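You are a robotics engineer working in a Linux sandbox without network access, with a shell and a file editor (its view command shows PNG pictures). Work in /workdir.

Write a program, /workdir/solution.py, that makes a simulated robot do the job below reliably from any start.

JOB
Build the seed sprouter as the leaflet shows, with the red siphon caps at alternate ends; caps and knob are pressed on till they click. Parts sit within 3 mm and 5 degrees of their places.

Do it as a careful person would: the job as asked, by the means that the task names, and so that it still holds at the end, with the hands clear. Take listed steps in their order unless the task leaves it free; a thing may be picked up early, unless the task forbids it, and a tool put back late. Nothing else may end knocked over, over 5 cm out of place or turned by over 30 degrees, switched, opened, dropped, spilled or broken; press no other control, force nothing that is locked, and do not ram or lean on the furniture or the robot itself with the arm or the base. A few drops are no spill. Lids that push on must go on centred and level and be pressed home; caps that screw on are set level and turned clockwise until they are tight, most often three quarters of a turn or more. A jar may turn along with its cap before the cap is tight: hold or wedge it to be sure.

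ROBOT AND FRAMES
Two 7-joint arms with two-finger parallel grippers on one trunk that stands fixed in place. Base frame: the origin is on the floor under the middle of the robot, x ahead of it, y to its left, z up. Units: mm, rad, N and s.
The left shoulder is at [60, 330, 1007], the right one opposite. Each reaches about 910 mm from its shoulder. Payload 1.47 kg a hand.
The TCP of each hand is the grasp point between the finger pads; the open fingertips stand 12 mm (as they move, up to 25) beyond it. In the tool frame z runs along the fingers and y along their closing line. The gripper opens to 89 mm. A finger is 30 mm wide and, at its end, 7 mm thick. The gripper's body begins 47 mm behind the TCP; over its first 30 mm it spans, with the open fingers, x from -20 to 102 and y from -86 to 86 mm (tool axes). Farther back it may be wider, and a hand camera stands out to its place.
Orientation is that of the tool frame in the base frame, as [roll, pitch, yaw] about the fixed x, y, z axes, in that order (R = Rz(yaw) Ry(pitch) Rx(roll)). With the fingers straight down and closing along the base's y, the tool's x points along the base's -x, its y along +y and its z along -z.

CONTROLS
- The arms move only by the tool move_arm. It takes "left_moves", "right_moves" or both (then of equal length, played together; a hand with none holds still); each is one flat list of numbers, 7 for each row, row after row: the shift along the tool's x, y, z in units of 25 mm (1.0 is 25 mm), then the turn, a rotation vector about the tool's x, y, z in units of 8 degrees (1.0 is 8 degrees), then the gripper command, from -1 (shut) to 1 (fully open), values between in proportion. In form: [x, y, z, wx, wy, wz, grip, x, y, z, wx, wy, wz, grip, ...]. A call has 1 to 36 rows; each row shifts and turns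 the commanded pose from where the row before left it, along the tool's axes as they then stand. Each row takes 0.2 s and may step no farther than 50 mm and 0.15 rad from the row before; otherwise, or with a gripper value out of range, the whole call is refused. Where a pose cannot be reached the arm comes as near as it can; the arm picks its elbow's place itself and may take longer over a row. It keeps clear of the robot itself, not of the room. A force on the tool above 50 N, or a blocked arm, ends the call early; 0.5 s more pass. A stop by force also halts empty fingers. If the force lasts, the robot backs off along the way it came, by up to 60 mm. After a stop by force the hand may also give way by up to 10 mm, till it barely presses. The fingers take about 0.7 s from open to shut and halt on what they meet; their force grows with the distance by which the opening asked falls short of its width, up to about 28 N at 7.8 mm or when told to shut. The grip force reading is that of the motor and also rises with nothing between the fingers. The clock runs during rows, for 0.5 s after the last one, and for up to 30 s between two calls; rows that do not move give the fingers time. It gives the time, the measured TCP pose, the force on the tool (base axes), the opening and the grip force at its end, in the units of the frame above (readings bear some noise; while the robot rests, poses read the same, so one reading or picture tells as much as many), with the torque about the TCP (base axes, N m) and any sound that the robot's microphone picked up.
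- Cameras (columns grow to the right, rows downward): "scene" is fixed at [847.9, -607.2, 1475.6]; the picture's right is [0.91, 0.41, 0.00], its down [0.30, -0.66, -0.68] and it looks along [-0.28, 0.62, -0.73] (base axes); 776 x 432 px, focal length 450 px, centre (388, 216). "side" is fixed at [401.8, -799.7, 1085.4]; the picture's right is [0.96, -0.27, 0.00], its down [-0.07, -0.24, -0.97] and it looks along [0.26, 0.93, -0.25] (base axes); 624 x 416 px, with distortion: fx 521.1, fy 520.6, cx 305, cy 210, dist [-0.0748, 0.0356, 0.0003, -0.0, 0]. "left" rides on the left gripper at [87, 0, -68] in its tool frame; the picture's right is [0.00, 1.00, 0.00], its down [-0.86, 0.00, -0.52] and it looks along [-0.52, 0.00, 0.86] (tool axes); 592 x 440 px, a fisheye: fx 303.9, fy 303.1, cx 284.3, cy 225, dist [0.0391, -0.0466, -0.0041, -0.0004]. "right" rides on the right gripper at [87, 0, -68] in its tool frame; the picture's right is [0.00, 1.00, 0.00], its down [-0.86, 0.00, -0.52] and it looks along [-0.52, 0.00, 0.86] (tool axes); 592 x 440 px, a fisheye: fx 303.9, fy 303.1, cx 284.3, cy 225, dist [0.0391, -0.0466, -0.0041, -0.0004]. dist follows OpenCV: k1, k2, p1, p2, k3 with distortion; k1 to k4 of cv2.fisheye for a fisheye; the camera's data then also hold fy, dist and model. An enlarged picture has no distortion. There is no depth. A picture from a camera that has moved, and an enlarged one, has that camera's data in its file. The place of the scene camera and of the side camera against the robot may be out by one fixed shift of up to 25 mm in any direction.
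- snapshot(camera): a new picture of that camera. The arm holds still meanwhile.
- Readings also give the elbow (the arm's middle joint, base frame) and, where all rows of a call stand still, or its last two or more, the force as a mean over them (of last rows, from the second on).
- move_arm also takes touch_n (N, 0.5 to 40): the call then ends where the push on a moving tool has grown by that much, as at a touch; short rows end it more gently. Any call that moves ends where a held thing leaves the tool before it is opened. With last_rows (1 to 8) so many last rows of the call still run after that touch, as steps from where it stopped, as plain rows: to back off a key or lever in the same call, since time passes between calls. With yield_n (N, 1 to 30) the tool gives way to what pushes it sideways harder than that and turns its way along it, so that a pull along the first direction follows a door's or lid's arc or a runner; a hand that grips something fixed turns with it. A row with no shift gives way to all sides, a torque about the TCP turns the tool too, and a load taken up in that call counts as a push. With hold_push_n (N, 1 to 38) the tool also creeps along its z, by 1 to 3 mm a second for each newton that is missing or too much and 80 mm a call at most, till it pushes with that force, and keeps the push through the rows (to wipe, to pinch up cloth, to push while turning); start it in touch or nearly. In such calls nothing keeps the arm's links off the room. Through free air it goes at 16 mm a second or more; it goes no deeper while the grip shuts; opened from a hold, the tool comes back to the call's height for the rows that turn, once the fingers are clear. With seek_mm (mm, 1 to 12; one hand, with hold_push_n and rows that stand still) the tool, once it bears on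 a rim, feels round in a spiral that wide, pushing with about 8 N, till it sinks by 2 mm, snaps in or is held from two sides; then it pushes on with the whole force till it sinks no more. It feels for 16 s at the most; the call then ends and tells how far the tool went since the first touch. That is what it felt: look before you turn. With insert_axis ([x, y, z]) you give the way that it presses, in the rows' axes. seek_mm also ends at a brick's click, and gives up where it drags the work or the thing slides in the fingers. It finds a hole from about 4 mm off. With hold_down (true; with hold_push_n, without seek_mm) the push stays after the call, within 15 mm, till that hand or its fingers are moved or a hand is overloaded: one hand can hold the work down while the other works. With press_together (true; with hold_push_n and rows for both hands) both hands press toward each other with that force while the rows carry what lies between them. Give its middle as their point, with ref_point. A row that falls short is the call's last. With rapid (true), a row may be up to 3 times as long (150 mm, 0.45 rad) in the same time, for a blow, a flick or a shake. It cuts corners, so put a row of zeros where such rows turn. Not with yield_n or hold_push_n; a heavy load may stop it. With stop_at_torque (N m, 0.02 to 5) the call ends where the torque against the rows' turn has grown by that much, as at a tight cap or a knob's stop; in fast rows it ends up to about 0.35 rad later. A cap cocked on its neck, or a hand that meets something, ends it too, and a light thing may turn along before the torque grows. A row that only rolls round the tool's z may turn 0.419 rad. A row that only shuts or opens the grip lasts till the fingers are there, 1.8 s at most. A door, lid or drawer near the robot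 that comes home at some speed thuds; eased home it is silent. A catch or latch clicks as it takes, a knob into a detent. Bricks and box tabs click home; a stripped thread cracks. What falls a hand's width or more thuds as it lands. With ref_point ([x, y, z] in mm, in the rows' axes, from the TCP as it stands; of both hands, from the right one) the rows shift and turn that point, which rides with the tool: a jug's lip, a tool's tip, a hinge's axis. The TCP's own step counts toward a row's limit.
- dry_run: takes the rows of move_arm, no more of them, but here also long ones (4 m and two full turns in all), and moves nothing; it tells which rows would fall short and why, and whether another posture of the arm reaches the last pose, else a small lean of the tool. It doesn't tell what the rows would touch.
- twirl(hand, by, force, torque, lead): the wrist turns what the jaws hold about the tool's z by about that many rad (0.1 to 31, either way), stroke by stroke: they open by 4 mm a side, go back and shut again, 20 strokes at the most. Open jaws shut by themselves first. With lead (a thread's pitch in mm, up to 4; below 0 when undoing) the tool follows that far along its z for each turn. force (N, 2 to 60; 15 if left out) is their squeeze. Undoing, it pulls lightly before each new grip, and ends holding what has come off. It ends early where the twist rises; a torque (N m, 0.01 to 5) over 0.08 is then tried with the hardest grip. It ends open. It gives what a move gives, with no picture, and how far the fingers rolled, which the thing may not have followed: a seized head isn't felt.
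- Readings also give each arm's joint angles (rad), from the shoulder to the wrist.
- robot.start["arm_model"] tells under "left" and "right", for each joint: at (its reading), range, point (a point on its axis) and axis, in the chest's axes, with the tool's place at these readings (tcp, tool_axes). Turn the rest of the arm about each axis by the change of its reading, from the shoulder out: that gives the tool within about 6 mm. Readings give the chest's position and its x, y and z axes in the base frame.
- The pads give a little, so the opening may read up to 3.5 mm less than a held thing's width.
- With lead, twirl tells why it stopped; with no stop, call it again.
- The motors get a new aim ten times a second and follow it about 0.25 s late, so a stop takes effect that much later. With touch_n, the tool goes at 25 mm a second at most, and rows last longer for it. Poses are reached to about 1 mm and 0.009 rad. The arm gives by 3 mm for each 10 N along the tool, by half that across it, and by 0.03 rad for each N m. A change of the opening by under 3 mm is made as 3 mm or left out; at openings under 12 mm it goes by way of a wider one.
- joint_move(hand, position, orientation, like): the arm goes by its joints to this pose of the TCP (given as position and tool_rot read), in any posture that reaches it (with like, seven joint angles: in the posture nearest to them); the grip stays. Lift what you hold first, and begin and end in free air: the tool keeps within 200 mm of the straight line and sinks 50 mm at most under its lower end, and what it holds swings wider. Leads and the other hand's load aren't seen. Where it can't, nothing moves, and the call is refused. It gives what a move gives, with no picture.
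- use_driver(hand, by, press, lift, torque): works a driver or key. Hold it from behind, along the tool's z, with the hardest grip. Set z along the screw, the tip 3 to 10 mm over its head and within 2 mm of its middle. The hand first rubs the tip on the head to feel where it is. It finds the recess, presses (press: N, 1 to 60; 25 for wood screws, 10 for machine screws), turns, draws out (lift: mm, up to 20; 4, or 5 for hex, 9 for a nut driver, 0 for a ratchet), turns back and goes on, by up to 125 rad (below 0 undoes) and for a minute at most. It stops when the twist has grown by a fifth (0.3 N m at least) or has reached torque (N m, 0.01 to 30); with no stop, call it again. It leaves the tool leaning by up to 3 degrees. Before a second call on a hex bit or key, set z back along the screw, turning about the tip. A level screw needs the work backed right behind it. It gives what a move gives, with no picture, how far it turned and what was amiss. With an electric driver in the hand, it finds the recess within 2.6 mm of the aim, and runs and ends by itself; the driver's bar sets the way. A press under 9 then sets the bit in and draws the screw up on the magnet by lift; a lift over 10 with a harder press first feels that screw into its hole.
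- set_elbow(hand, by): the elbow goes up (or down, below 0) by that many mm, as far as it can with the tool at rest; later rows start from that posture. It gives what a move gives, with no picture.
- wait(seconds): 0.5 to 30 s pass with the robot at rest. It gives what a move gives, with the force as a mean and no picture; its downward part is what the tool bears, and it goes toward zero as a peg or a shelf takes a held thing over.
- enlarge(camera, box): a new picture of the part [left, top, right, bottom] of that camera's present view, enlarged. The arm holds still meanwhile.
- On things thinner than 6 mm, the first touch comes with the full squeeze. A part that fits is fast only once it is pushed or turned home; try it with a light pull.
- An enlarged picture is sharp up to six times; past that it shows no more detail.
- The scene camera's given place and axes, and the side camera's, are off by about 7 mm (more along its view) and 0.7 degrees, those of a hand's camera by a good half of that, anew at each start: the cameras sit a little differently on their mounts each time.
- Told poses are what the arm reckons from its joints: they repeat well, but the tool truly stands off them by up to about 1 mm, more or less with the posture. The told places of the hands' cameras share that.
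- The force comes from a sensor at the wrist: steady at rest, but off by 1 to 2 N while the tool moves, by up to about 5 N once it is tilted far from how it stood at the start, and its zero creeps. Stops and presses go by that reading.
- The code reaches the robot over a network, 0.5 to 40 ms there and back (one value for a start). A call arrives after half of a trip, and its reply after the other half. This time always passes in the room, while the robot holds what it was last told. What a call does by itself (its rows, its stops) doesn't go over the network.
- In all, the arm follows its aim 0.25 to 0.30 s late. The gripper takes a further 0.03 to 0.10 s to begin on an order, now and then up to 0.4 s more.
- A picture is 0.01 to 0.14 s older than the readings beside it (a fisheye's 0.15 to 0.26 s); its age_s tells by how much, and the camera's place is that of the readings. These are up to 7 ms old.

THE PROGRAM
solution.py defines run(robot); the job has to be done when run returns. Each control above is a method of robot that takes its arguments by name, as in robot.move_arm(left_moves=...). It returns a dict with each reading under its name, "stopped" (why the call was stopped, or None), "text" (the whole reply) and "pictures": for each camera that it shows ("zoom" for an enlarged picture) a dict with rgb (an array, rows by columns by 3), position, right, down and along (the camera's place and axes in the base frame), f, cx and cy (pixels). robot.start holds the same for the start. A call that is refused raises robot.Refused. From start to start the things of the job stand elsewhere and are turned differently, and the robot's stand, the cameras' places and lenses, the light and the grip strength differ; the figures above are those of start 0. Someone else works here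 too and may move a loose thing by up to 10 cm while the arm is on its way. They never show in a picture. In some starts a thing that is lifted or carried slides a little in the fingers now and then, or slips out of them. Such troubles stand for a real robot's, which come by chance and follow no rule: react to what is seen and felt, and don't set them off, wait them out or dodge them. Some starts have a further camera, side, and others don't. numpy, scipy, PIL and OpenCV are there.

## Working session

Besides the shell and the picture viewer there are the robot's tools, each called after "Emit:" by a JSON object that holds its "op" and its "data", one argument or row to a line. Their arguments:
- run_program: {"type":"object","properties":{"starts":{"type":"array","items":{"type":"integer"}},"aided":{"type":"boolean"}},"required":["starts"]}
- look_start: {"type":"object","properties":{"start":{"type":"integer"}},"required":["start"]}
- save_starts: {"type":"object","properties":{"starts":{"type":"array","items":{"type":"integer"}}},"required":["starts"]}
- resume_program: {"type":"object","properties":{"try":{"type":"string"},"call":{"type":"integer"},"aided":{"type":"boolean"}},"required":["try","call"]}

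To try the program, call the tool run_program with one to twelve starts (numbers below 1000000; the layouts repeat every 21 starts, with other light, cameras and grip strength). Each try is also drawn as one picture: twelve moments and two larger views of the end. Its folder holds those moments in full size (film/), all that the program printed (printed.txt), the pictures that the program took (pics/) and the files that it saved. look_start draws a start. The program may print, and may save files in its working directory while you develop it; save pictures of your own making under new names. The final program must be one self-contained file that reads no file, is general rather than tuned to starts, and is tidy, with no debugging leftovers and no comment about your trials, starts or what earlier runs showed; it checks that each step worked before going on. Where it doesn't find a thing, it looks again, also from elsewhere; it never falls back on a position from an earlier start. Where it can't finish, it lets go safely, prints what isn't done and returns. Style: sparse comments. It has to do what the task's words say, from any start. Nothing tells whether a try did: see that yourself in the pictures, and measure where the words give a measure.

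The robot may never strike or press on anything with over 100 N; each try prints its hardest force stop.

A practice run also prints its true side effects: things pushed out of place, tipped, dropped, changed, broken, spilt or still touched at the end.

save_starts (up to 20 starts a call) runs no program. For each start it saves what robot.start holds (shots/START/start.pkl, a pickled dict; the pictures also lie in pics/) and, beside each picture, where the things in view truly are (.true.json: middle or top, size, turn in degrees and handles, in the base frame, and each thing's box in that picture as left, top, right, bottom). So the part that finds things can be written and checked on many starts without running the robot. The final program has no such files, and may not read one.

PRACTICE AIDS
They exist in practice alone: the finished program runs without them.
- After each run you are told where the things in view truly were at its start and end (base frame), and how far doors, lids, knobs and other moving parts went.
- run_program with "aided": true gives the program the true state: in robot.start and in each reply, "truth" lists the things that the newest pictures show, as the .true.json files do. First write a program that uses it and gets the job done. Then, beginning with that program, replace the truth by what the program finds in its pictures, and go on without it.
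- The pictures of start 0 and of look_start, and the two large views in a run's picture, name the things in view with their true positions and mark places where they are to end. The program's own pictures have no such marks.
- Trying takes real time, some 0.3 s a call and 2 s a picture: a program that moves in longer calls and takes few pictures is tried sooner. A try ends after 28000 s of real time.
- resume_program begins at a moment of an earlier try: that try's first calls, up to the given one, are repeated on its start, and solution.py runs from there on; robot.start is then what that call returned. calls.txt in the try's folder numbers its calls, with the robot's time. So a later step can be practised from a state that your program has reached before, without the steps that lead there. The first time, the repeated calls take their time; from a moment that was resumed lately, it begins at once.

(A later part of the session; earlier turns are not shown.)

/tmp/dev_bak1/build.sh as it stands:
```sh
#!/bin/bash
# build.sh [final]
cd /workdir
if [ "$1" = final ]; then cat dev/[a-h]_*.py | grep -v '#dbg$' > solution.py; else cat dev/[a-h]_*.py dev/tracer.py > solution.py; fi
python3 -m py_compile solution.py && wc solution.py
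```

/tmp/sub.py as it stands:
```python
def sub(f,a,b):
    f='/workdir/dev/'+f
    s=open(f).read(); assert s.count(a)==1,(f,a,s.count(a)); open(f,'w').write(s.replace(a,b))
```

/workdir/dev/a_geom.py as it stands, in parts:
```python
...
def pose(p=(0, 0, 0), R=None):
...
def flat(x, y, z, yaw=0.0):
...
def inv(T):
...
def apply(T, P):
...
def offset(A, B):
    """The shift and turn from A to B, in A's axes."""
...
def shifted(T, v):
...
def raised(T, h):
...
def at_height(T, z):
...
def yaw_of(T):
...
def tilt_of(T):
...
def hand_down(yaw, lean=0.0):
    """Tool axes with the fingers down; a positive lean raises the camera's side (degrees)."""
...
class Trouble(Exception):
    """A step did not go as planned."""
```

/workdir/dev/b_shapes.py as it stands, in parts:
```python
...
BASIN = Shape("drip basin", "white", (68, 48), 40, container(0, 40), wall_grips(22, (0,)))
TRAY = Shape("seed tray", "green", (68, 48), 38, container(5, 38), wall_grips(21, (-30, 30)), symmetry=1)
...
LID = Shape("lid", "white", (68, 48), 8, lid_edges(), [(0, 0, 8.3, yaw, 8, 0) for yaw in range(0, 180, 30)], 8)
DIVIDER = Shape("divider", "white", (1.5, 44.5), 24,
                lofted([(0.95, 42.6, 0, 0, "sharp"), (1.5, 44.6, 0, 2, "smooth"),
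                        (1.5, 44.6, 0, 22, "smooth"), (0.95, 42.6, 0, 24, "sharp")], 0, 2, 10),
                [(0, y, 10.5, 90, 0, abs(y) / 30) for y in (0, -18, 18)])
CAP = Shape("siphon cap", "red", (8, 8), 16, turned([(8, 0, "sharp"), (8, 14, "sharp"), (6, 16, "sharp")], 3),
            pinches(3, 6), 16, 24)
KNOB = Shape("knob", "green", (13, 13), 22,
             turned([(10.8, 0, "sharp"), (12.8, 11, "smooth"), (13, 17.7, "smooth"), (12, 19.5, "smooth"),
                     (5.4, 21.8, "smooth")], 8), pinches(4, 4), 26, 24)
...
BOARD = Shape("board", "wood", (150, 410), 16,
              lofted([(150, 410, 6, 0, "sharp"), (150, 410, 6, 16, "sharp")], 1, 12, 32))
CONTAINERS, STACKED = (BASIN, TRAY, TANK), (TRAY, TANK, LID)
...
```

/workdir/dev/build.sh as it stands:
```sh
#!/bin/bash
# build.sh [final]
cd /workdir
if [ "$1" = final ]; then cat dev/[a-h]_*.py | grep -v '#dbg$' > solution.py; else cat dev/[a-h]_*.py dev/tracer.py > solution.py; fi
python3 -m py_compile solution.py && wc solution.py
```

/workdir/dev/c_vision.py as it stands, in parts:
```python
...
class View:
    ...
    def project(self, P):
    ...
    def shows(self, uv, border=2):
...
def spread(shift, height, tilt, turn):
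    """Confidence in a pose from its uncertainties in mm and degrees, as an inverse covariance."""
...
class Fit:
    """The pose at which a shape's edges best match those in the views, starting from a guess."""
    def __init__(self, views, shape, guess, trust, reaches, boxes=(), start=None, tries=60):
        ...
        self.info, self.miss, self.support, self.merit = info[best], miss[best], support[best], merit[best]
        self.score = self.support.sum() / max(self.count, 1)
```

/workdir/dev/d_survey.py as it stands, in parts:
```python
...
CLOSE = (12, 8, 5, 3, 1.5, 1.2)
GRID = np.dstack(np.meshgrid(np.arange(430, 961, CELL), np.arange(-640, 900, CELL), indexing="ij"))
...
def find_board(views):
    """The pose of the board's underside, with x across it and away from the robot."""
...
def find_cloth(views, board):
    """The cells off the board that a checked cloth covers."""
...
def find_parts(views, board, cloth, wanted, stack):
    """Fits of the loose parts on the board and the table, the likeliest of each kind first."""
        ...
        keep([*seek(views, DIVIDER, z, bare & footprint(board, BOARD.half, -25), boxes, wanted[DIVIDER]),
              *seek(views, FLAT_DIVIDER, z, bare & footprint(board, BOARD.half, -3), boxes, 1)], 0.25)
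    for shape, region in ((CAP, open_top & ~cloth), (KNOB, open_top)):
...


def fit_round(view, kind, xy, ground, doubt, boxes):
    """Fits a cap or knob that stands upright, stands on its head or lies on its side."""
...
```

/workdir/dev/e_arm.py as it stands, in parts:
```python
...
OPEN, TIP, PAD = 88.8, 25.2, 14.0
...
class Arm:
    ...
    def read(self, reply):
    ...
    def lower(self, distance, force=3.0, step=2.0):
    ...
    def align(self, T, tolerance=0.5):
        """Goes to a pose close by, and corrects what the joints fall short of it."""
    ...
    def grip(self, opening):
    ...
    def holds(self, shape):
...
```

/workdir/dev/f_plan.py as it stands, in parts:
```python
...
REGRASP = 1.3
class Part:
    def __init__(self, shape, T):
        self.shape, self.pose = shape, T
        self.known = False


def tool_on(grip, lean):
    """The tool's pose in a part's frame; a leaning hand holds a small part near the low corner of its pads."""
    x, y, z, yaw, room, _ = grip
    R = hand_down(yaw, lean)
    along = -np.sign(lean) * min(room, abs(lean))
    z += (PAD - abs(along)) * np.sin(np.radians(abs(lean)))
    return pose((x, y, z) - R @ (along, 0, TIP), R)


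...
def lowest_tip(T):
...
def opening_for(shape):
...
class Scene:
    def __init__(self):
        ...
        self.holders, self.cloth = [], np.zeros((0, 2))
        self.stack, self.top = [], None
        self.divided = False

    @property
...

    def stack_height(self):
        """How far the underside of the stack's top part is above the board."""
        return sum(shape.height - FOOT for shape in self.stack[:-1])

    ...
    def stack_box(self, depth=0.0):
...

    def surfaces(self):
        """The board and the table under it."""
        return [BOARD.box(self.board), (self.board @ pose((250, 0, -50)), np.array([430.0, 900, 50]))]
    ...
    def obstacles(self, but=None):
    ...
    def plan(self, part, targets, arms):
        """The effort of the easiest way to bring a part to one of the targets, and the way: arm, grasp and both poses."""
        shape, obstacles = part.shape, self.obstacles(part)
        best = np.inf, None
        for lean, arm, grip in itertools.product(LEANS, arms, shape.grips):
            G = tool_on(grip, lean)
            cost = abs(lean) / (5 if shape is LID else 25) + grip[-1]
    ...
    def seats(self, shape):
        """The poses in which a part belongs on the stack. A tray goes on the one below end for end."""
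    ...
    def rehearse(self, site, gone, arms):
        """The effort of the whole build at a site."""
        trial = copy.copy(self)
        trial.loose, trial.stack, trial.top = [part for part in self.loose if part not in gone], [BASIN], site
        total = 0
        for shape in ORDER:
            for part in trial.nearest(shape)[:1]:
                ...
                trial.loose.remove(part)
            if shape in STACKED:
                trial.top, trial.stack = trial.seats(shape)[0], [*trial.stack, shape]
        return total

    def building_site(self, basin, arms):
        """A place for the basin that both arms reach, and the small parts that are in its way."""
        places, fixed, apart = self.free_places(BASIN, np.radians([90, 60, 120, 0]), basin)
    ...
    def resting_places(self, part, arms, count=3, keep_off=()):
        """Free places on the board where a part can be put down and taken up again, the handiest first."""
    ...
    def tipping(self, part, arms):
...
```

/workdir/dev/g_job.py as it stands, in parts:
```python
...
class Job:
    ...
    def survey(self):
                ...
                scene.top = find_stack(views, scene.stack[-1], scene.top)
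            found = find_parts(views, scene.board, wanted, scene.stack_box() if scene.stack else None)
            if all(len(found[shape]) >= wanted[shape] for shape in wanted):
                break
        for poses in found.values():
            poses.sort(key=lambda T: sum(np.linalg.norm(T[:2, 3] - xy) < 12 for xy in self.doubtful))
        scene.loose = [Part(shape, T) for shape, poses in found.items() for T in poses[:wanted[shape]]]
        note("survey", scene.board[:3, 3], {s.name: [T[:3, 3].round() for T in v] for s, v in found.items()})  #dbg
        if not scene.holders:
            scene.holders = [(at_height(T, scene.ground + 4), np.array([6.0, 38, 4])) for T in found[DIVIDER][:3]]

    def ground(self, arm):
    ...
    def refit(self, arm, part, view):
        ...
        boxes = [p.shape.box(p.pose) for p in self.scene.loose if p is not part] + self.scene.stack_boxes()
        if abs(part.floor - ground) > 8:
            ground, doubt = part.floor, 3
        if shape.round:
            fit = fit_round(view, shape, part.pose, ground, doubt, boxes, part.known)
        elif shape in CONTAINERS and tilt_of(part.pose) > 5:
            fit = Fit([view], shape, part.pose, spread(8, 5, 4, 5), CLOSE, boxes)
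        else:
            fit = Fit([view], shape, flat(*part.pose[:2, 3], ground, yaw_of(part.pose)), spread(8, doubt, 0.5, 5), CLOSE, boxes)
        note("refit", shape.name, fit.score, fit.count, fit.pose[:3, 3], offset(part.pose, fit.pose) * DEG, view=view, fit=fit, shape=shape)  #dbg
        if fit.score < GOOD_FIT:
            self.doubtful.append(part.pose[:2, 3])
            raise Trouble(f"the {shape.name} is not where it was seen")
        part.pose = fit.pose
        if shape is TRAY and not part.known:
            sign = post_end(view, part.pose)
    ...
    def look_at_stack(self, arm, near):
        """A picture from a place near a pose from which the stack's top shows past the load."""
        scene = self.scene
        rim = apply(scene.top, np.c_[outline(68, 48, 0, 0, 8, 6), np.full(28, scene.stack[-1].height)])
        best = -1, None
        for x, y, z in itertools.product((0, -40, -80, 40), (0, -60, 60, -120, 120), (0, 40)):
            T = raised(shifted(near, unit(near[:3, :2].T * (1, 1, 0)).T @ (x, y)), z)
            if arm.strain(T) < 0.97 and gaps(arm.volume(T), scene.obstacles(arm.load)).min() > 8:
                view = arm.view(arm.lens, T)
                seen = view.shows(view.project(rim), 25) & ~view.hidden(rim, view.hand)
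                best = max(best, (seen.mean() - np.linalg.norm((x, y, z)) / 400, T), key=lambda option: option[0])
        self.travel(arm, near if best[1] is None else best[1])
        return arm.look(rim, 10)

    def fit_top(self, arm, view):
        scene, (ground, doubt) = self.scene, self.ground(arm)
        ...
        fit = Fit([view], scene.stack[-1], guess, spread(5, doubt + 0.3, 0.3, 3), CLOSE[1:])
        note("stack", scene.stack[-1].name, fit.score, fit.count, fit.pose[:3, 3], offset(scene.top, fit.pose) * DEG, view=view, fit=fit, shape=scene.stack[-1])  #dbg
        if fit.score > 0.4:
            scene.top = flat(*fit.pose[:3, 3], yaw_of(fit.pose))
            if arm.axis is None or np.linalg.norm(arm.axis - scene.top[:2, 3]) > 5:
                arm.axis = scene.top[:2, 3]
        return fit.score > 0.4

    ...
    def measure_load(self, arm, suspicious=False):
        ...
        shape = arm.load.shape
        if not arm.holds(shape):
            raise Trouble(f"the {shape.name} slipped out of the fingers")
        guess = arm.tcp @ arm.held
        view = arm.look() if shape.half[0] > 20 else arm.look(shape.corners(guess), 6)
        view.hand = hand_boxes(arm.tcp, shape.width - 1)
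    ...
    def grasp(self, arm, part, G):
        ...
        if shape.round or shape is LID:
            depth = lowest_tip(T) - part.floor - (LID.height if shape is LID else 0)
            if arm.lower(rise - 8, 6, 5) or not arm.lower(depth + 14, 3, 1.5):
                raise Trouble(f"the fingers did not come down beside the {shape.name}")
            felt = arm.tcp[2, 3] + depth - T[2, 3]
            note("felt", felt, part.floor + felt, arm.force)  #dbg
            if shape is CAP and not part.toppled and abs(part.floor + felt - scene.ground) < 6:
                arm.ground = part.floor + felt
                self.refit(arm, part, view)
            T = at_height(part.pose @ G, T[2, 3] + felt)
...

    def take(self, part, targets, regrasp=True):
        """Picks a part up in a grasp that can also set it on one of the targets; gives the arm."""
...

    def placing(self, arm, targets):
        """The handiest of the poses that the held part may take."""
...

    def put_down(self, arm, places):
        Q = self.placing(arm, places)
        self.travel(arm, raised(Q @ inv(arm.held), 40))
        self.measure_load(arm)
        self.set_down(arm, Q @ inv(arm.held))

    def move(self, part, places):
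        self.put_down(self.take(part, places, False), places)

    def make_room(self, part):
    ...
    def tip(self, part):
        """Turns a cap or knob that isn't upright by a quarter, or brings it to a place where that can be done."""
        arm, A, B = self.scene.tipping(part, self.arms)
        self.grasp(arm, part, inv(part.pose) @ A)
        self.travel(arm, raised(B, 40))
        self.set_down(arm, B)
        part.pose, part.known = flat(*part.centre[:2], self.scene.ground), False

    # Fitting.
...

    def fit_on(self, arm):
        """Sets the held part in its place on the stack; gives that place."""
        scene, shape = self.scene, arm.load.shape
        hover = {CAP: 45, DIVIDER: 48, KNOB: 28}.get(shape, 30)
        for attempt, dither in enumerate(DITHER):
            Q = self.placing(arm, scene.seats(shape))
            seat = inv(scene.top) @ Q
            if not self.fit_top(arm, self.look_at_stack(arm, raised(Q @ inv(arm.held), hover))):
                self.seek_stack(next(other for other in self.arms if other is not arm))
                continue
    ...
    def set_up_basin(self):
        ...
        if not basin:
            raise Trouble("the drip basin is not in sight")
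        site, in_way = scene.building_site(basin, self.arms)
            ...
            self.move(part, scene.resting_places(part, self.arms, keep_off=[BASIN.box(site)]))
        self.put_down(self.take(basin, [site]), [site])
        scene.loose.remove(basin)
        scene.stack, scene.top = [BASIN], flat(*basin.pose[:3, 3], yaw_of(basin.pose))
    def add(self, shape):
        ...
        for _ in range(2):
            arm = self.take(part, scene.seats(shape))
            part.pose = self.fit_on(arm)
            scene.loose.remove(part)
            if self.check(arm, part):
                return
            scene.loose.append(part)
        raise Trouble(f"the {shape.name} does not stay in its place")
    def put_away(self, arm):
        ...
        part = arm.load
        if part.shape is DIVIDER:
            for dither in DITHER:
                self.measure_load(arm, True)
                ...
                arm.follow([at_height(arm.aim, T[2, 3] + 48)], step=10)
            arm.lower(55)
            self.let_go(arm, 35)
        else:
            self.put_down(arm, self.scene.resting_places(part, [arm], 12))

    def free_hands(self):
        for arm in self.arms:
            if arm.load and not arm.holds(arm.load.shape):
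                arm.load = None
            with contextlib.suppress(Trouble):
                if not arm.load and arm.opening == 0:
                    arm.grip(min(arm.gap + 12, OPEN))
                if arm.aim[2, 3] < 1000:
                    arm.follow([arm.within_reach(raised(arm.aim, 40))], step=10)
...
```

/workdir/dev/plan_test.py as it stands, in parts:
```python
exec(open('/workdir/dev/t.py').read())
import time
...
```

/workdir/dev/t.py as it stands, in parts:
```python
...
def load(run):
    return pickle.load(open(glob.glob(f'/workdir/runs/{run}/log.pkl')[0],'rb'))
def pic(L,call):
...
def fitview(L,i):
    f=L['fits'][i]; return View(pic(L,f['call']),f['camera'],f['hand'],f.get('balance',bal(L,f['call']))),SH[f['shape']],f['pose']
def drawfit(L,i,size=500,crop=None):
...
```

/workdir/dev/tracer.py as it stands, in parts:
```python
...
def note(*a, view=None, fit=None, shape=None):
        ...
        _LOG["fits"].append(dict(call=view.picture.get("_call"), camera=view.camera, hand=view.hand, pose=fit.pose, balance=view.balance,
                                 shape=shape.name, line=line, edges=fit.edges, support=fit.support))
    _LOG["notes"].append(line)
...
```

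```bash
cd /workdir/dev; cat > /tmp/e.py <<'EOF'
exec(open('/tmp/sub.py').read())
sub('f_plan.py','''        self.known = False

''','''        self.known = False

    @property
    def centre(self):
        return apply(self.pose, self.shape.middle)

    @property
    def toppled(self):
        return self.shape is not self.shape.kind

''')
sub('f_plan.py','''        self.stack, self.top = [], None
        self.divided = False
''','''        self.stack, self.top = [], None
        self.divided, self.lean = False, np.zeros(2)
''')
sub('f_plan.py','''    def surfaces(self):
''','''    def on_board(self, part):
        x, y, z = apply(inv(self.board), part.pose[:3, 3])
        return abs(x) < BOARD.half[0] and abs(y) < BOARD.half[1] and abs(z - BOARD.height) < 6

    def surfaces(self):
''')
sub('f_plan.py','''        shape, obstacles = part.shape, self.obstacles(part)
        centre, inverted = apply(part.pose, shape.middle), len(shape.turns) > 1
        places = [T[:3, 3] + shape.middle for T in self.resting_places(Part(shape.kind, part.pose), arms, 8)]
''','''        shape, obstacles, centre = part.shape, self.obstacles(part), part.centre
        inverted = len(shape.turns) > 1
        places = [T[:3, 3] + shape.middle for T in self.without(part).resting_places(Part(shape.kind, part.pose), arms, 8)]
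''')
sub('f_plan.py','''        trial = copy.copy(self)
        trial.loose = [other for other in self.loose if other is not part]
        costs = [trial.plan(Part(part.shape, T), targets, arms)[0] for T in places]
''','''        costs = [self.without(part).plan(Part(part.shape, T), targets, arms)[0] for T in places]
''')
sub('f_plan.py','''        trial = copy.copy(self)
        trial.loose, trial.stack, trial.top = [part for part in self.loose if part not in gone], [BASIN], site
''','''        trial = self.without(*gone)
        trial.stack, trial.top = [BASIN], site
''')
sub('f_plan.py','''    def stack_height(self):
''','''    def without(self, *parts):
        rest = copy.copy(self)
        rest.loose = [part for part in self.loose if part not in parts]
        return rest

    def stack_height(self):
''')

sub('g_job.py','''            found = find_parts(views, scene.board, wanted, scene.stack_box() if scene.stack else None)
            if all(len(found[shape]) >= wanted[shape] for shape in wanted):
                break
        for poses in found.values():
            poses.sort(key=lambda T: sum(np.linalg.norm(T[:2, 3] - xy) < 12 for xy in self.doubtful))
        scene.loose = [Part(shape, T) for shape, poses in found.items() for T in poses[:wanted[shape]]]
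        note("survey", scene.board[:3, 3], {s.name: [T[:3, 3].round() for T in v] for s, v in found.items()})  #dbg
        if not scene.holders:
            scene.holders = [(at_height(T, scene.ground + 4), np.array([6.0, 38, 4])) for T in found[DIVIDER][:3]]
''','''            cloth = find_cloth(views, scene.board)
            found = find_parts(views, scene.board, cloth, wanted, scene.stack_box() if scene.stack else None)
            if not wanted - Counter(fit.shape.kind for fit in found):
                break
        found.sort(key=lambda fit: sum(np.linalg.norm(fit.pose[:2, 3] - xy) < 12 for xy in self.doubtful))
        scene.cloth = GRID[cloth]
        scene.loose = [Part(fit.shape, fit.pose) for kind, count in wanted.items()
                       for fit in [fit for fit in found if fit.shape.kind is kind][:count]]
        note("survey", scene.board[:3, 3], [(f.shape.name, f.pose[:3, 3].round(), f.score) for f in found])  #dbg
        if not scene.holders:
            scene.holders = [(at_height(part.pose, scene.ground + 4), np.array([6.0, 38, 4]))
                             for part in scene.loose if part.shape is DIVIDER]
''')
sub('g_job.py','''        if abs(part.floor - ground) > 8:
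            ground, doubt = part.floor, 3
        if shape.round:
            fit = fit_round(view, shape, part.pose, ground, doubt, boxes, part.known)
        elif shape in CONTAINERS and tilt_of(part.pose) > 5:
            fit = Fit([view], shape, part.pose, spread(8, 5, 4, 5), CLOSE, boxes)
        else:
            fit = Fit([view], shape, flat(*part.pose[:2, 3], ground, yaw_of(part.pose)), spread(8, doubt, 0.5, 5), CLOSE, boxes)
        note("refit", shape.name, fit.score, fit.count, fit.pose[:3, 3], offset(part.pose, fit.pose) * DEG, view=view, fit=fit, shape=shape)  #dbg
''','''        if abs(part.pose[2, 3] - ground) > 7:
            ground, doubt = part.pose[2, 3], 3
        if shape.round and not part.known:
            fit = fit_round(view, shape.kind, part.pose[:2, 3], ground, doubt, boxes)
        elif tilt_of(part.pose) > 5 and not shape.round:
            fit = Fit([view], shape, part.pose, spread(8, 5, 4, 5), CLOSE, boxes)
        else:
            trust = spread(8, doubt, 0.5, 5 if len(shape.turns) < 3 else 0.5)
            fit = Fit([view], shape, flat(*part.pose[:2, 3], ground, yaw_of(part.pose)), trust, CLOSE, boxes)
        note("refit", shape.name, fit.shape.kind.ways.index(fit.shape), fit.score, fit.count, fit.pose[:3, 3], offset(part.pose, fit.pose) * DEG, view=view, fit=fit)  #dbg
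''')
sub('g_job.py','''        part.pose = fit.pose
        if shape is TRAY and not part.known:''','''        part.shape, part.pose = fit.shape, fit.pose
        if shape is TRAY and not part.known:''')
sub('g_job.py','''            if arm.axis is None or np.linalg.norm(arm.axis - scene.top[:2, 3]) > 5:
                arm.axis = scene.top[:2, 3]
''','''            if arm.axis is None or np.linalg.norm(arm.axis - scene.top[:2, 3]) > 6:
                arm.axis = scene.top[:2, 3] - scene.lean
            scene.lean = scene.top[:2, 3] - arm.axis
''')
sub('g_job.py','''            depth = lowest_tip(T) - part.floor - (LID.height if shape is LID else 0)
''','''            depth = lowest_tip(T) - part.pose[2, 3] - (LID.height if shape is LID else 0)
''')
sub('g_job.py','''            note("felt", felt, part.floor + felt, arm.force)  #dbg
            if shape is CAP and not part.toppled and abs(part.floor + felt - scene.ground) < 6:
                arm.ground = part.floor + felt
''','''            note("felt", felt, part.pose[2, 3] + felt, arm.force)  #dbg
            if shape is CAP and scene.on_board(part) and abs(felt) < 6:
                arm.ground = part.pose[2, 3] + felt
''')
s=open('/workdir/dev/g_job.py').read()
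a=s.index('    def take(self, part'); b=s.index('    def placing(self')
s=s[:a]+'''    def prepare(self, part, targets, regrasp=True):
        """Gets a part ready to be brought to one of the targets; gives the arm, the grasp and the tool's last pose."""
        scene, looked, upright = self.scene, [], regrasp
        for attempt in range(16):
            effort, plan = (np.inf, None) if part.toppled and upright else scene.plan(part, targets, self.arms)
            arm, G, P, Q = plan or (self.nearer_arm(part.centre[:2]), None, None, None)
            if arm not in looked or not part.known:
                R = (P @ G)[:3, :3] if plan else hand_down(180, 20)
                self.inspect(arm, part, R, 15 * (looked.count(arm) % 3))
                looked.append(arm)
                continue
            if part.toppled and upright:
                self.tip(part)
                continue
            places = scene.handier_places(part, targets, self.arms, effort) if regrasp and effort > REGRASP else []
            if places:
                self.move(part, places)
                regrasp, looked = False, []
            elif plan:
                return arm, inv(part.pose) @ P @ G, Q @ G
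            elif not (regrasp and self.make_room(part)):
                break
        raise Trouble(f"no grasp serves for the {part.shape.name}")

'''+s[b:]
open('/workdir/dev/g_job.py','w').write(s)
sub('g_job.py','''    def put_down(self, arm, places):
        Q = self.placing(arm, places)
        self.travel(arm, raised(Q @ inv(arm.held), 40))
        self.measure_load(arm)
        self.set_down(arm, Q @ inv(arm.held))

    def move(self, part, places):
        self.put_down(self.take(part, places, False), places)
''','''    def move(self, part, places, regrasp=False):
        arm, G, _ = self.prepare(part, places, regrasp)
        self.grasp(arm, part, G)
        Q = self.placing(arm, places)
        self.travel(arm, raised(Q @ inv(arm.held), 40))
        self.measure_load(arm)
        self.set_down(arm, Q @ inv(arm.held))
''')
sub('g_job.py','''        arm, A, B = self.scene.tipping(part, self.arms)
        self.grasp(arm, part, inv(part.pose) @ A)
        self.travel(arm, raised(B, 40))
        self.set_down(arm, B)
        part.pose, part.known = flat(*part.centre[:2], self.scene.ground), False
''','''        scene = self.scene
        plan = scene.on_board(part) and scene.tipping(part, self.arms)
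        if plan:
            arm, A, B = plan
            self.grasp(arm, part, inv(part.pose) @ A)
            self.travel(arm, raised(B, 40))
            self.set_down(arm, B)
        else:
            places = (T for T in scene.resting_places(part, self.arms, 24)
                      if scene.without(part).tipping(Part(part.shape, T), self.arms))
            self.move(part, list(itertools.islice(places, 4)))
        part.pose, part.known = flat(*part.centre[:2], scene.ground), False
''')
sub('g_job.py','''    def fit_on(self, arm):
        """Sets the held part in its place on the stack; gives that place."""
        scene, shape = self.scene, arm.load.shape
        hover = {CAP: 45, DIVIDER: 48, KNOB: 28}.get(shape, 30)
        for attempt, dither in enumerate(DITHER):
            Q = self.placing(arm, scene.seats(shape))
            seat = inv(scene.top) @ Q
            if not self.fit_top(arm, self.look_at_stack(arm, raised(Q @ inv(arm.held), hover))):
''','''    def fit_on(self, arm, seen):
        """Sets the held part in its place on the stack, which the arm may just have seen; gives that place."""
        scene, shape = self.scene, arm.load.shape
        hover = {CAP: 45, DIVIDER: 48, KNOB: 28}.get(shape, 30)
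        for attempt, dither in enumerate(DITHER):
            Q = self.placing(arm, scene.seats(shape))
            seat, above = inv(scene.top) @ Q, raised(Q @ inv(arm.held), hover)
            if seen and not attempt:
                self.travel(arm, above)
            elif not self.fit_top(arm, self.look_at_stack(arm, above)):
''')
sub('g_job.py','''                if shape in STACKED:
                    plumb = np.r_[np.clip(arm.axis - scene.top[:2, 3], -1.5, 1.5), 0]
                    note("plumb", plumb)  #dbg
                    Q = shifted(Q, plumb)
                    arm.align(at_height(Q @ inv(arm.held), arm.tcp[2, 3]), 0.4)
''','''                if shape in (*STACKED, KNOB):
                    plumb = -np.clip(scene.lean, -len(scene.stack), len(scene.stack))
                    note("plumb", plumb)  #dbg
                    Q, scene.lean = shifted(Q, (*plumb, 0)), scene.lean + plumb
                    arm.align(at_height(Q @ inv(arm.held), arm.tcp[2, 3]), 0.4)
''')
sub('g_job.py','''        self.put_down(self.take(basin, [site]), [site])
''','''        self.move(basin, [site], True)
''')
sub('g_job.py','''            arm = self.take(part, scene.seats(shape))
            part.pose = self.fit_on(arm)
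            scene.loose.remove(part)
            if self.check(arm, part):
                return
''','''            arm, G, T = self.prepare(part, scene.seats(shape))
            seen = shape in STACKED and self.fit_top(arm, self.look_at_stack(arm, raised(T, 60)))
            self.grasp(arm, part, G)
            part.pose = self.fit_on(arm, seen)
            scene.loose.remove(part)
            if self.check(arm, part):
                scene.divided = shape in (DIVIDER, CAP)
                return
''')
sub('g_job.py','''        if part.shape is DIVIDER:
            for dither in DITHER:''','''        if part.shape is DIVIDER and arm.holds(DIVIDER):
            for dither in DITHER:''')
sub('g_job.py','''            arm.lower(55)
            self.let_go(arm, 35)
        else:
            self.put_down(arm, self.scene.resting_places(part, [arm], 12))
''','''        else:
            Q = self.placing(arm, self.scene.resting_places(part, [arm], 12))
            self.travel(arm, raised(Q @ inv(arm.held), 40))
        arm.lower(55)
        self.let_go(arm, 35)
''')
sub('g_job.py','''            if arm.load and not arm.holds(arm.load.shape):
                arm.load = None
''','''            if arm.gap < 1.2:
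                arm.load = None
''')
sub('g_job.py','''        if not arm.holds(shape):
            raise Trouble(f"the fingers missed the {shape.name}")
''','''        if not arm.holds(shape):
            arm.grip(opening_for(shape))
            raise Trouble(f"the fingers missed the {shape.name}")
''')
sub('g_job.py','''                if not arm.load and arm.opening == 0:
                    arm.grip(min(arm.gap + 12, OPEN))
''','')
sub('tracer.py','''                                 shape=shape.name, line=line,''','''                                 shape=fit.shape.name, way=fit.shape.kind.ways.index(fit.shape), line=line,''')
sub('t.py',"SH[f['shape']],f['pose']","SH[f['shape']].ways[f.get('way',0)],f['pose']")
EOF
python3 /tmp/e.py && sed -i 's/, shape=shape)  #dbg/)  #dbg/; s/, shape=scene.stack\[-1\])  #dbg/)  #dbg/' g_job.py && ./build.sh
cat > survey_test.py <<'EOF'
exec(open('/workdir/dev/t.py').read())
import time
def tp(t):
    return np.array(t['centre'])
runs=sorted(sum([glob.glob('/workdir/runs/'+a) for a in sys.argv[2:]],[]))
for run in runs[int(sys.argv[1])::2]:
    L=pickle.load(open(run+'/log.pkl','rb'))
    arms,S=surveys(L)
    done=set()
    for j,(k,V,truth) in enumerate(S):
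        if j==0:
            first=[v for v in V]; B=find_board(V[:2])
        else:
            if len(V)<5: continue
        b=[t for t in truth if t['name']=='drip basin']
        st=[t for t in truth if t['name'] in NM and j and b and np.linalg.norm(tp(t)[:2]-tp(b[0])[:2])<60 and abs(b[0]['centre'][0]-580)<25]
        key=len(st),tuple(sorted(tuple(t['centre']) for t in truth if t['name'] in NM and t not in st))
        if key in done: continue
        done.add(key)
        box=None
        if st:
            top=max(t['foot_top_z'][1] for t in st); box=(flat(*b[0]['centre'][:2],(756+top)/2,np.radians(b[0]['yaw'])),np.array([68,48,(top-756)/2]))
        loose=[t for t in truth if t['name'] in NM and t not in st]
        wanted=Counter(NM[t['name']] for t in loose)
        t0=time.time(); F=find_parts(V,B,find_cloth(V,B),wanted,box); bad=[]; worst=0
        for t in loose:
            sh=NM[t['name']]
            e=[np.linalg.norm((apply(f.pose,f.shape.middle)-t['centre'])[:2]) for f in F if f.shape.kind is sh]
            if not e or min(e)>6 or np.argmin(e)>=wanted[sh]: bad.append('%s %s tilt %d: %s'%(sh.name,t['centre'],t['tilt'],np.round(e)))
            else: worst=max(worst,min(e))
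        extra=[(f.shape.name,f.shape.kind.ways.index(f.shape),f.pose[:3,3].round().tolist(),round(f.score,2)) for f in F if min([np.linalg.norm((apply(f.pose,f.shape.middle)-t['centre'])[:2]) for t in loose if NM[t['name']] is f.shape.kind]+[99])>8]
        print(run[-11:],k,'worst %.1f'%worst,'%.0fs'%(time.time()-t0),bad,'extra',extra,flush=True)
EOF
(python3 survey_test.py 0 '008_*' '009_*' '013_*' > /tmp/s0.txt 2>&1 &  python3 survey_test.py 1 '008_*' '009_*' '013_*' > /tmp/s1.txt 2>&1; wait); cat /tmp/s0.txt /tmp/s1.txt | cut -c1-330
```

```text
 1629  9863 77622 solution.py
/008_start1 25 worst 1.7 11s [] extra []
/008_start1 309 worst 1.5 2s [] extra []
/008_start4 21 worst 2.2 9s [] extra []
/008_start6 23 worst 2.1 10s [] extra []
009_start10 25 worst 4.5 12s [] extra [('knob', 0, [652.0, 189.0, 746.0], np.float64(0.18)), ('knob', 0, [697.0, 170.0, 747.0], np.float64(0.15))]
009_start10 113 worst 3.0 8s ['divider [734.0, -250.0, 768.0] tilt 0: [46. 92.  7.]', 'knob [657.0, -386.0, 767.0] tilt 0: [266.   1. 748. 239.]'] extra [('knob', 0, [542.0, -146.0, 750.0], np.float64(0.83)), ('knob', 0, [730.0, 359.0, 756.0], np.float64(0.49)), ('knob', 0, [632.0, -149.0, 757.0], np.float64(0.12))]
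009_start10 261 worst 2.9 6s [] extra []
009_start12 23 worst 1.8 10s [] extra []
009_start15 23 worst 2.4 10s [] extra []
009_start15 286 worst 2.6 4s [] extra [('knob', 0, [523.0, -120.0, 750.0], np.float64(0.17))]
009_start15 440 worst 2.7 4s [] extra [('knob', 0, [658.0, -215.0, 738.0], np.float64(0.12)), ('knob', 0, [526.0, -45.0, 755.0], np.float64(0.12))]
009_start17 23 worst 1.8 11s [] extra [('knob', 0, [866.0, 315.0, 755.0], np.float64(0.2))]
009_start17 43 worst 2.1 9s [] extra [('knob', 0, [879.0, 317.0, 759.0], np.float64(0.19))]
009_start17 396 worst 2.2 6s [] extra []
009_start17 683 worst 1.7 5s [] extra []
009_start19 23 worst 2.7 11s [] extra []
/009_start8 25 worst 2.7 12s [] extra []
013_start14 25 worst 2.7 11s [] extra []
013_start14 47 worst 3.2 9s [] extra []
013_start14 542 worst 1.4 1s [] extra []
013_start14 607 worst 0.2 1s [] extra []
/013_start9 24 worst 3.7 12s [] extra [('knob', 0, [843.0, 414.0, 745.0], np.float64(0.53))]
/013_start9 118 worst 3.4 9s [] extra [('divider', 0, [728.0, 18.0, 760.0], np.float64(0.26)), ('knob', 0, [534.0, 86.0, 751.0], np.float64(0.56)), ('knob', 0, [833.0, 395.0, 757.0], np.float64(0.11))]
/013_start9 344 worst 3.4 4s [] extra [('knob', 0, [523.0, 113.0, 754.0], np.float64(0.28)), ('knob', 0, [527.0, 55.0, 747.0], np.float64(0.21)), ('knob', 0, [523.0, 135.0, 752.0], np.float64(0.19))]
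/008_start3 23 worst 3.1 10s [] extra [('knob', 0, [881.0, -68.0, 775.0], np.float64(0.17))]
/008_start3 139 worst 3.1 8s [] extra [('knob', 0, [883.0, -69.0, 773.0], np.float64(0.18)), ('knob', 0, [631.0, 87.0, 751.0], np.float64(0.13))]
/008_start5 25 worst 3.4 11s [] extra []
/008_start7 23 worst 2.1 10s [] extra []
009_start11 23 worst 3.3 10s [] extra []
009_start13 23 worst 1.6 10s [] extra []
009_start16 23 worst 2.4 10s [] extra []
009_start16 348 worst 3.3 2s ['lid [739.0, 35.0, 765.0] tilt 180: []'] extra []
009_start18 23 worst 2.2 11s [] extra [('knob', 0, [708.0, -630.0, 754.0], np.float64(0.21)), ('knob', 0, [867.0, -20.0, 768.0], np.float64(0.17))]
009_start18 79 worst 2.2 10s ['siphon cap [706.0, -33.0, 773.0] tilt 0: [185. 131.]'] extra [('knob', 0, [744.0, 388.0, 747.0], np.float64(0.2)), ('knob', 0, [893.0, -40.0, 741.0], np.float64(0.1))]
/009_start6 23 worst 2.1 10s [] extra []
/009_start6 133 worst 2.7 7s [] extra []
/009_start9 23 worst 4.1 11s [] extra []
/009_start9 215 worst 2.5 7s [] extra [('knob', 0, [840.0, 411.0, 761.0], np.float64(0.43)), ('knob', 0, [530.0, 143.0, 747.0], np.float64(0.13))]
013_start16 24 worst 3.0 11s [] extra []
013_start16 290 worst 2.6 4s [] extra []
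```

```bash
cd /workdir/dev; cat > /tmp/v.py <<'EOF'
exec(open('/workdir/dev/t.py').read())
ims=[]
for run,call,xyz in (('009_start10',113,(542,-146,750)),('013_start9',24,(843,414,745)),('013_start9',118,(534,86,751))):
    L=load(run); arms,S=surveys(L)
    V=[s[1] for s in S if s[0]==call][0]
    row=[]
    for v in V:
        uv=v.project(np.array(xyz,float)+(0,0,10))
        if v.shows(uv,15):
            im=cv2.getRectSubPix(v.rgb,(100,100),tuple(map(float,uv))); im=cv2.resize(im.clip(0,255).astype('uint8'),(250,250),interpolation=cv2.INTER_CUBIC)
            cv2.circle(im,(125,125),4,(255,0,255),1); row.append(im)
    ims+=(row+[np.zeros((250,250,3),'uint8')]*6)[:6]
show(ims,6)
EOF
python3 /tmp/v.py
```

```text
(no output)
```

View /tmp/m.png

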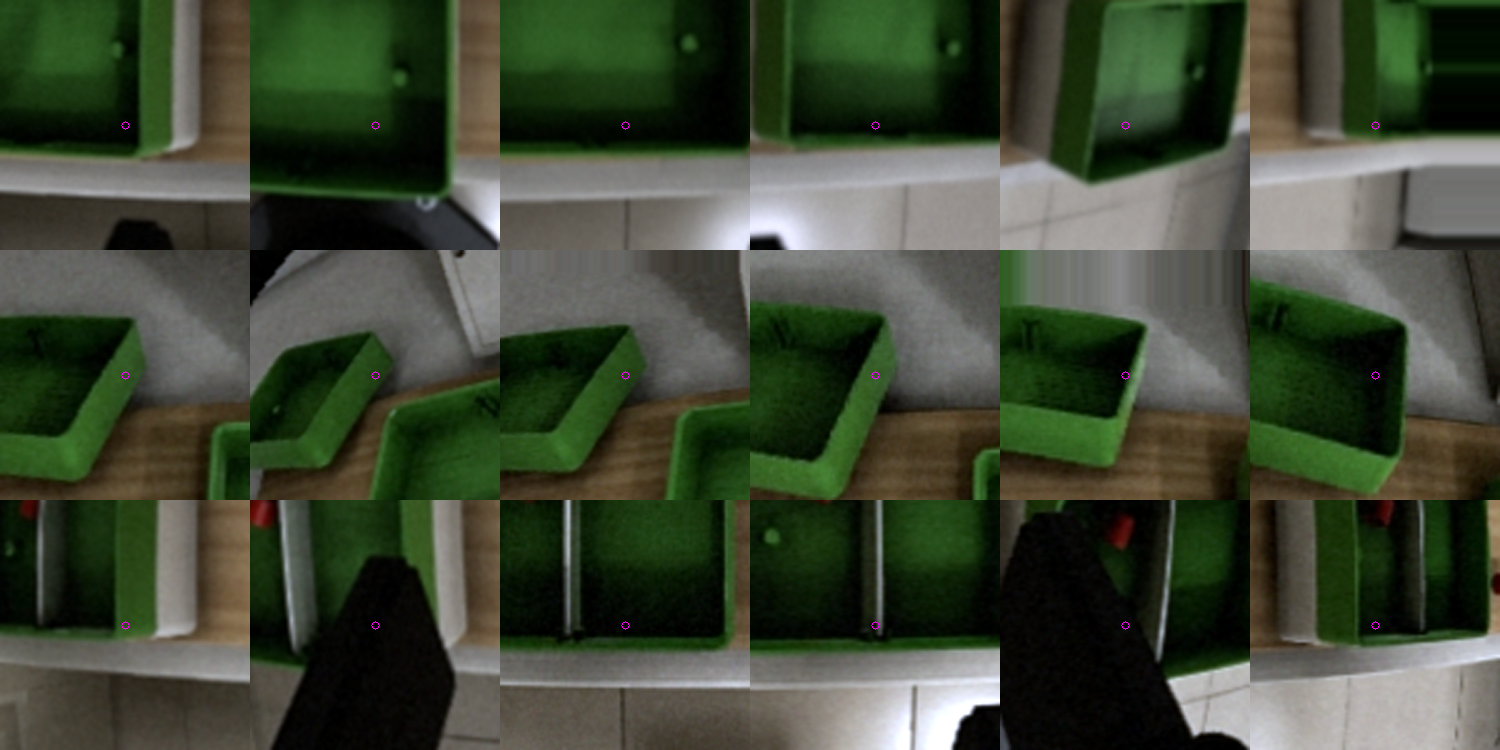

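```bash
cd /workdir/dev; python3 - <<'EOF'
exec(open('/tmp/sub.py').read())
sub('c_vision.py','self.support.sum() / max(self.count, 1)','self.support.sum() / max(self.count, 20 * len(views) ** 0.5)')
EOF
cat > /tmp/v.py <<'EOF'
exec(open('/workdir/dev/t.py').read())
for run in ('009_start10','013_start9','009_start18','013_start14'):
    L=load(run); arms,S=surveys(L); B=find_board(S[0][1][:2])
    for j,(k,V,truth) in enumerate(S[:2]):
        b=[t for t in truth if t['name']=='drip basin']
        st=[t for t in truth if t['name'] in NM and j and b and np.linalg.norm(np.array(t['centre'][:2])-b[0]['centre'][:2])<60 and abs(b[0]['centre'][0]-580)<25]
        box=None
        if st:
            top=max(t['foot_top_z'][1] for t in st); box=(flat(*b[0]['centre'][:2],(756+top)/2,np.radians(b[0]['yaw'])),np.array([68,48,(top-756)/2]))
        loose=[t for t in truth if t['name'] in NM and t not in st]
        wanted=Counter(NM[t['name']] for t in loose)
        F=find_parts(V,B,find_cloth(V,B),wanted,box)
        print(run,k,[(f.shape.name[-4:],f.count,round(float(f.score),2),round(min(np.linalg.norm((apply(f.pose,f.shape.middle)-t['centre'])[:2]) for t in loose if NM[t['name']] is f.shape.kind))) for f in F if f.shape.half[0]<20])
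EOF
python3 /tmp/v.py
```

```text
009_start10 25 [('ider', 307, 0.32, 2), ('ider', 372, 0.3, 4), ('ider', 348, 0.27, 3), (' cap', 274, 0.41, 2), (' cap', 249, 0.4, 2), (' cap', 284, 0.37, 3), ('knob', 198, 0.68, 2), ('knob', 116, 0.15, 558)]
009_start10 113 [('ider', 262, 0.31, 2), ('ider', 252, 0.31, 2), ('ider', 271, 0.27, 7), (' cap', 101, 0.48, 2), (' cap', 220, 0.4, 2), (' cap', 200, 0.39, 2), ('knob', 160, 0.6, 1), ('knob', 10, 0.16, 266), ('knob', 76, 0.12, 239)]
013_start9 24 [('ider', 326, 0.42, 3), ('ider', 313, 0.35, 2), ('ider', 298, 0.3, 4), (' cap', 262, 0.49, 3), (' cap', 226, 0.47, 3), (' cap', 233, 0.46, 3), ('knob', 229, 0.67, 2)]
013_start9 118 [('ider', 255, 0.32, 3), ('ider', 250, 0.31, 3), ('ider', 293, 0.26, 213), (' cap', 199, 0.48, 2), (' cap', 194, 0.48, 3), ('knob', 191, 0.66, 2), ('knob', 25, 0.27, 270), ('knob', 134, 0.11, 588)]
009_start18 23 [('ider', 297, 0.46, 1), ('ider', 299, 0.45, 2), ('ider', 330, 0.43, 2), (' cap', 241, 0.55, 1), (' cap', 198, 0.55, 2), (' cap', 234, 0.54, 1), ('knob', 213, 0.77, 2), ('knob', 70, 0.21, 466), ('knob', 263, 0.17, 345)]
009_start18 79 [('ider', 251, 0.45, 2), ('ider', 284, 0.44, 2), ('ider', 252, 0.44, 2), (' cap', 166, 0.56, 1), (' cap', 166, 0.53, 2), ('knob', 178, 0.77, 2), ('knob', 230, 0.1, 359)]
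013_start14 25 [('ider', 298, 0.48, 1), ('ider', 334, 0.47, 1), ('ider', 310, 0.46, 0), (' cap', 233, 0.56, 1), (' cap', 199, 0.56, 1), (' cap', 250, 0.55, 1), ('knob', 173, 0.73, 3)]
013_start14 47 [('ider', 251, 0.52, 1), ('ider', 286, 0.45, 1), ('ider', 255, 0.42, 1), (' cap', 199, 0.57, 1), (' cap', 207, 0.55, 1), (' cap', 166, 0.54, 1), ('knob', 145, 0.73, 3)]
```

```bash
cd /workdir/dev; python3 - <<'EOF'
exec(open('/tmp/sub.py').read())
sub('d_survey.py','boxes, 1)], 0.25)','boxes, 1)], 0.18)')
EOF
./build.sh; cp -r /workdir/dev /tmp/dev_bak2
```

```text
 1629  9867 77643 solution.py
```

Emit:
{"op": "run_program", "data": {
  "starts": [14,9],
  "aided": true
}}

```text
start 14: the program ran to its end; ended at 797 s after 465 calls; force stops 0; side effects: jar cloth was pushed out of place; picture: runs/014_start14/film.png
truly, at the start (base frame, mm): drip basin middle [593.0, 179.0, 776.0], turned 147.0 degrees; seed tray middle [740.0, 338.0, 775.0], turned -90.0 degrees; divider middle [734.0, -100.0, 768.0], turned -90.0 degrees; seed tray middle [610.0, 338.0, 775.0], turned -90.0 degrees; divider middle [734.0, -145.0, 768.0], turned -90.0 degrees; seed tray middle [761.0, 593.0, 773.0], turned 124.0 degrees; divider middle [734.0, -190.0, 768.0], turned -90.0 degrees; water tank middle [588.0, 514.0, 775.0], turned 78.0 degrees; sprouter lid middle [734.0, 2.0, 765.0], turned -90.0 degrees; siphon cap middle [546.0, 15.0, 764.0], turned -180.0 degrees; siphon cap middle [570.0, -29.0, 764.0], turned 147.0 degrees; siphon cap middle [611.0, -112.0, 764.0], turned -74.0 degrees; lid knob middle [741.0, -288.0, 751.0], turned 155.0 degrees; sprouter board middle [674.0, 170.0, 752.0], turned -90.0 degrees; checked napkin middle [720.0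, -342.0, 761.0], its own corners [[728.0, -298.0, 741.0], [617.0, -320.0, 742.0], [745.0, -350.0, 780.0], [809.0, -396.0, 741.0]], 27% lying open
truly, at the end (base frame, mm): drip basin middle [579.0, 89.0, 776.0], turned 90.0 degrees; seed tray middle [578.0, 89.0, 843.0], turned 90.0 degrees; divider middle [578.0, 89.0, 809.0], turned -90.0 degrees; seed tray middle [578.0, 89.0, 810.0], turned -90.0 degrees; divider middle [579.0, 89.0, 842.0], turned -90.0 degrees; seed tray middle [578.0, 88.0, 876.0], turned -90.0 degrees; divider middle [578.0, 88.0, 875.0], turned -91.0 degrees; water tank middle [578.0, 88.0, 909.0], turned 90.0 degrees; sprouter lid middle [578.0, 87.0, 931.0], turned -90.0 degrees; siphon cap middle [578.0, 133.0, 838.0], turned 136.0 degrees; siphon cap middle [578.0, 45.0, 805.0], turned 132.0 degrees; siphon cap middle [578.0, 44.0, 871.0], turned -14.0 degrees; checked napkin middle [569.0, -216.0, 764.0], its own corners [[595.0, -189.0, 758.0], [548.0, -277.0, 741.0], [676.0, -313.0, 741.0], [634.0, -219.0, 756.0]], 35% lying open
truly, parts that move: door lever turns from 0 (shut) to 40 (open) degrees: -0 at the start, -0 to -0 on the way, -0 at the end
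trouble: the knob is not where it was seen
trouble: the knob is not where it was seen
trouble: the knob is not where it was seen
trouble: the knob is not where it was seen
trouble: the knob is not where it was seen
Stopped, as the knob is not where it was seen. Not fitted: knob.
calls 465 pictures 119 cpu 55

start 9: the program ran to its end; ended at 515 s after 280 calls; force stops 0; side effects: none; picture: runs/014_start9/film.png
truly, at the start (base frame, mm): drip basin middle [729.0, 120.0, 776.0], turned -90.0 degrees; seed tray middle [740.0, 288.0, 775.0], turned -90.0 degrees; divider middle [734.0, -150.0, 768.0], turned -90.0 degrees; seed tray middle [586.0, 274.0, 775.0], turned 160.0 degrees; divider middle [734.0, -195.0, 768.0], turned -90.0 degrees; seed tray middle [835.0, 478.0, 772.0], turned 76.0 degrees; divider middle [734.0, -240.0, 768.0], turned -90.0 degrees; water tank middle [666.0, 515.0, 775.0], turned -111.0 degrees; sprouter lid middle [734.0, -48.0, 765.0], turned -90.0 degrees; siphon cap middle [587.0, -14.0, 764.0], turned -168.0 degrees; siphon cap middle [561.0, -79.0, 764.0], turned -53.0 degrees; siphon cap middle [632.0, -110.0, 764.0], turned -21.0 degrees; lid knob middle [642.0, -161.0, 767.0], turned -74.0 degrees; sprouter board middle [674.0, 120.0, 752.0], turned -90.0 degrees
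truly, at the end (base frame, mm): drip basin middle [579.0, 102.0, 776.0], turned -90.0 degrees; seed tray middle [579.0, 101.0, 843.0], turned -89.0 degrees; divider middle [579.0, 101.0, 809.0], turned -90.0 degrees; seed tray middle [579.0, 101.0, 810.0], turned 90.0 degrees; divider middle [652.0, -53.0, 757.0], turned 169.0 degrees; seed tray middle [835.0, 478.0, 772.0], turned 76.0 degrees; divider middle [734.0, -240.0, 768.0], turned -90.0 degrees; water tank middle [666.0, 515.0, 775.0], turned -111.0 degrees; sprouter lid middle [743.0, -69.0, 765.0], turned -84.0 degrees; siphon cap middle [579.0, 145.0, 805.0], turned 177.0 degrees; siphon cap middle [561.0, -79.0, 764.0], turned -53.0 degrees; siphon cap middle [632.0, -110.0, 764.0], turned -21.0 degrees; lid knob middle [642.0, -161.0, 767.0], turned -74.0 degrees; door lever middle [389.0, 772.0, 1021.0], turned to -0.0 degrees (shut 0.0, open 40.0)
truly, parts that move: door lever turns from 0 (shut) to 40 (open) degrees: -0 at the start, -0 to -0 on the way, -0 at the end
trouble: the divider did not come up
trouble: the right hand was stopped on its way
trouble: the fingers did not come down beside the divider
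trouble: the fingers missed the divider
trouble: the fingers missed the divider
trouble: the fingers missed the divider
Stopped, as the fingers missed the divider. Not fitted: divider, siphon cap, seed tray, divider, siphon cap, water tank, lid, knob.
calls 280 pictures 84 cpu 82
```

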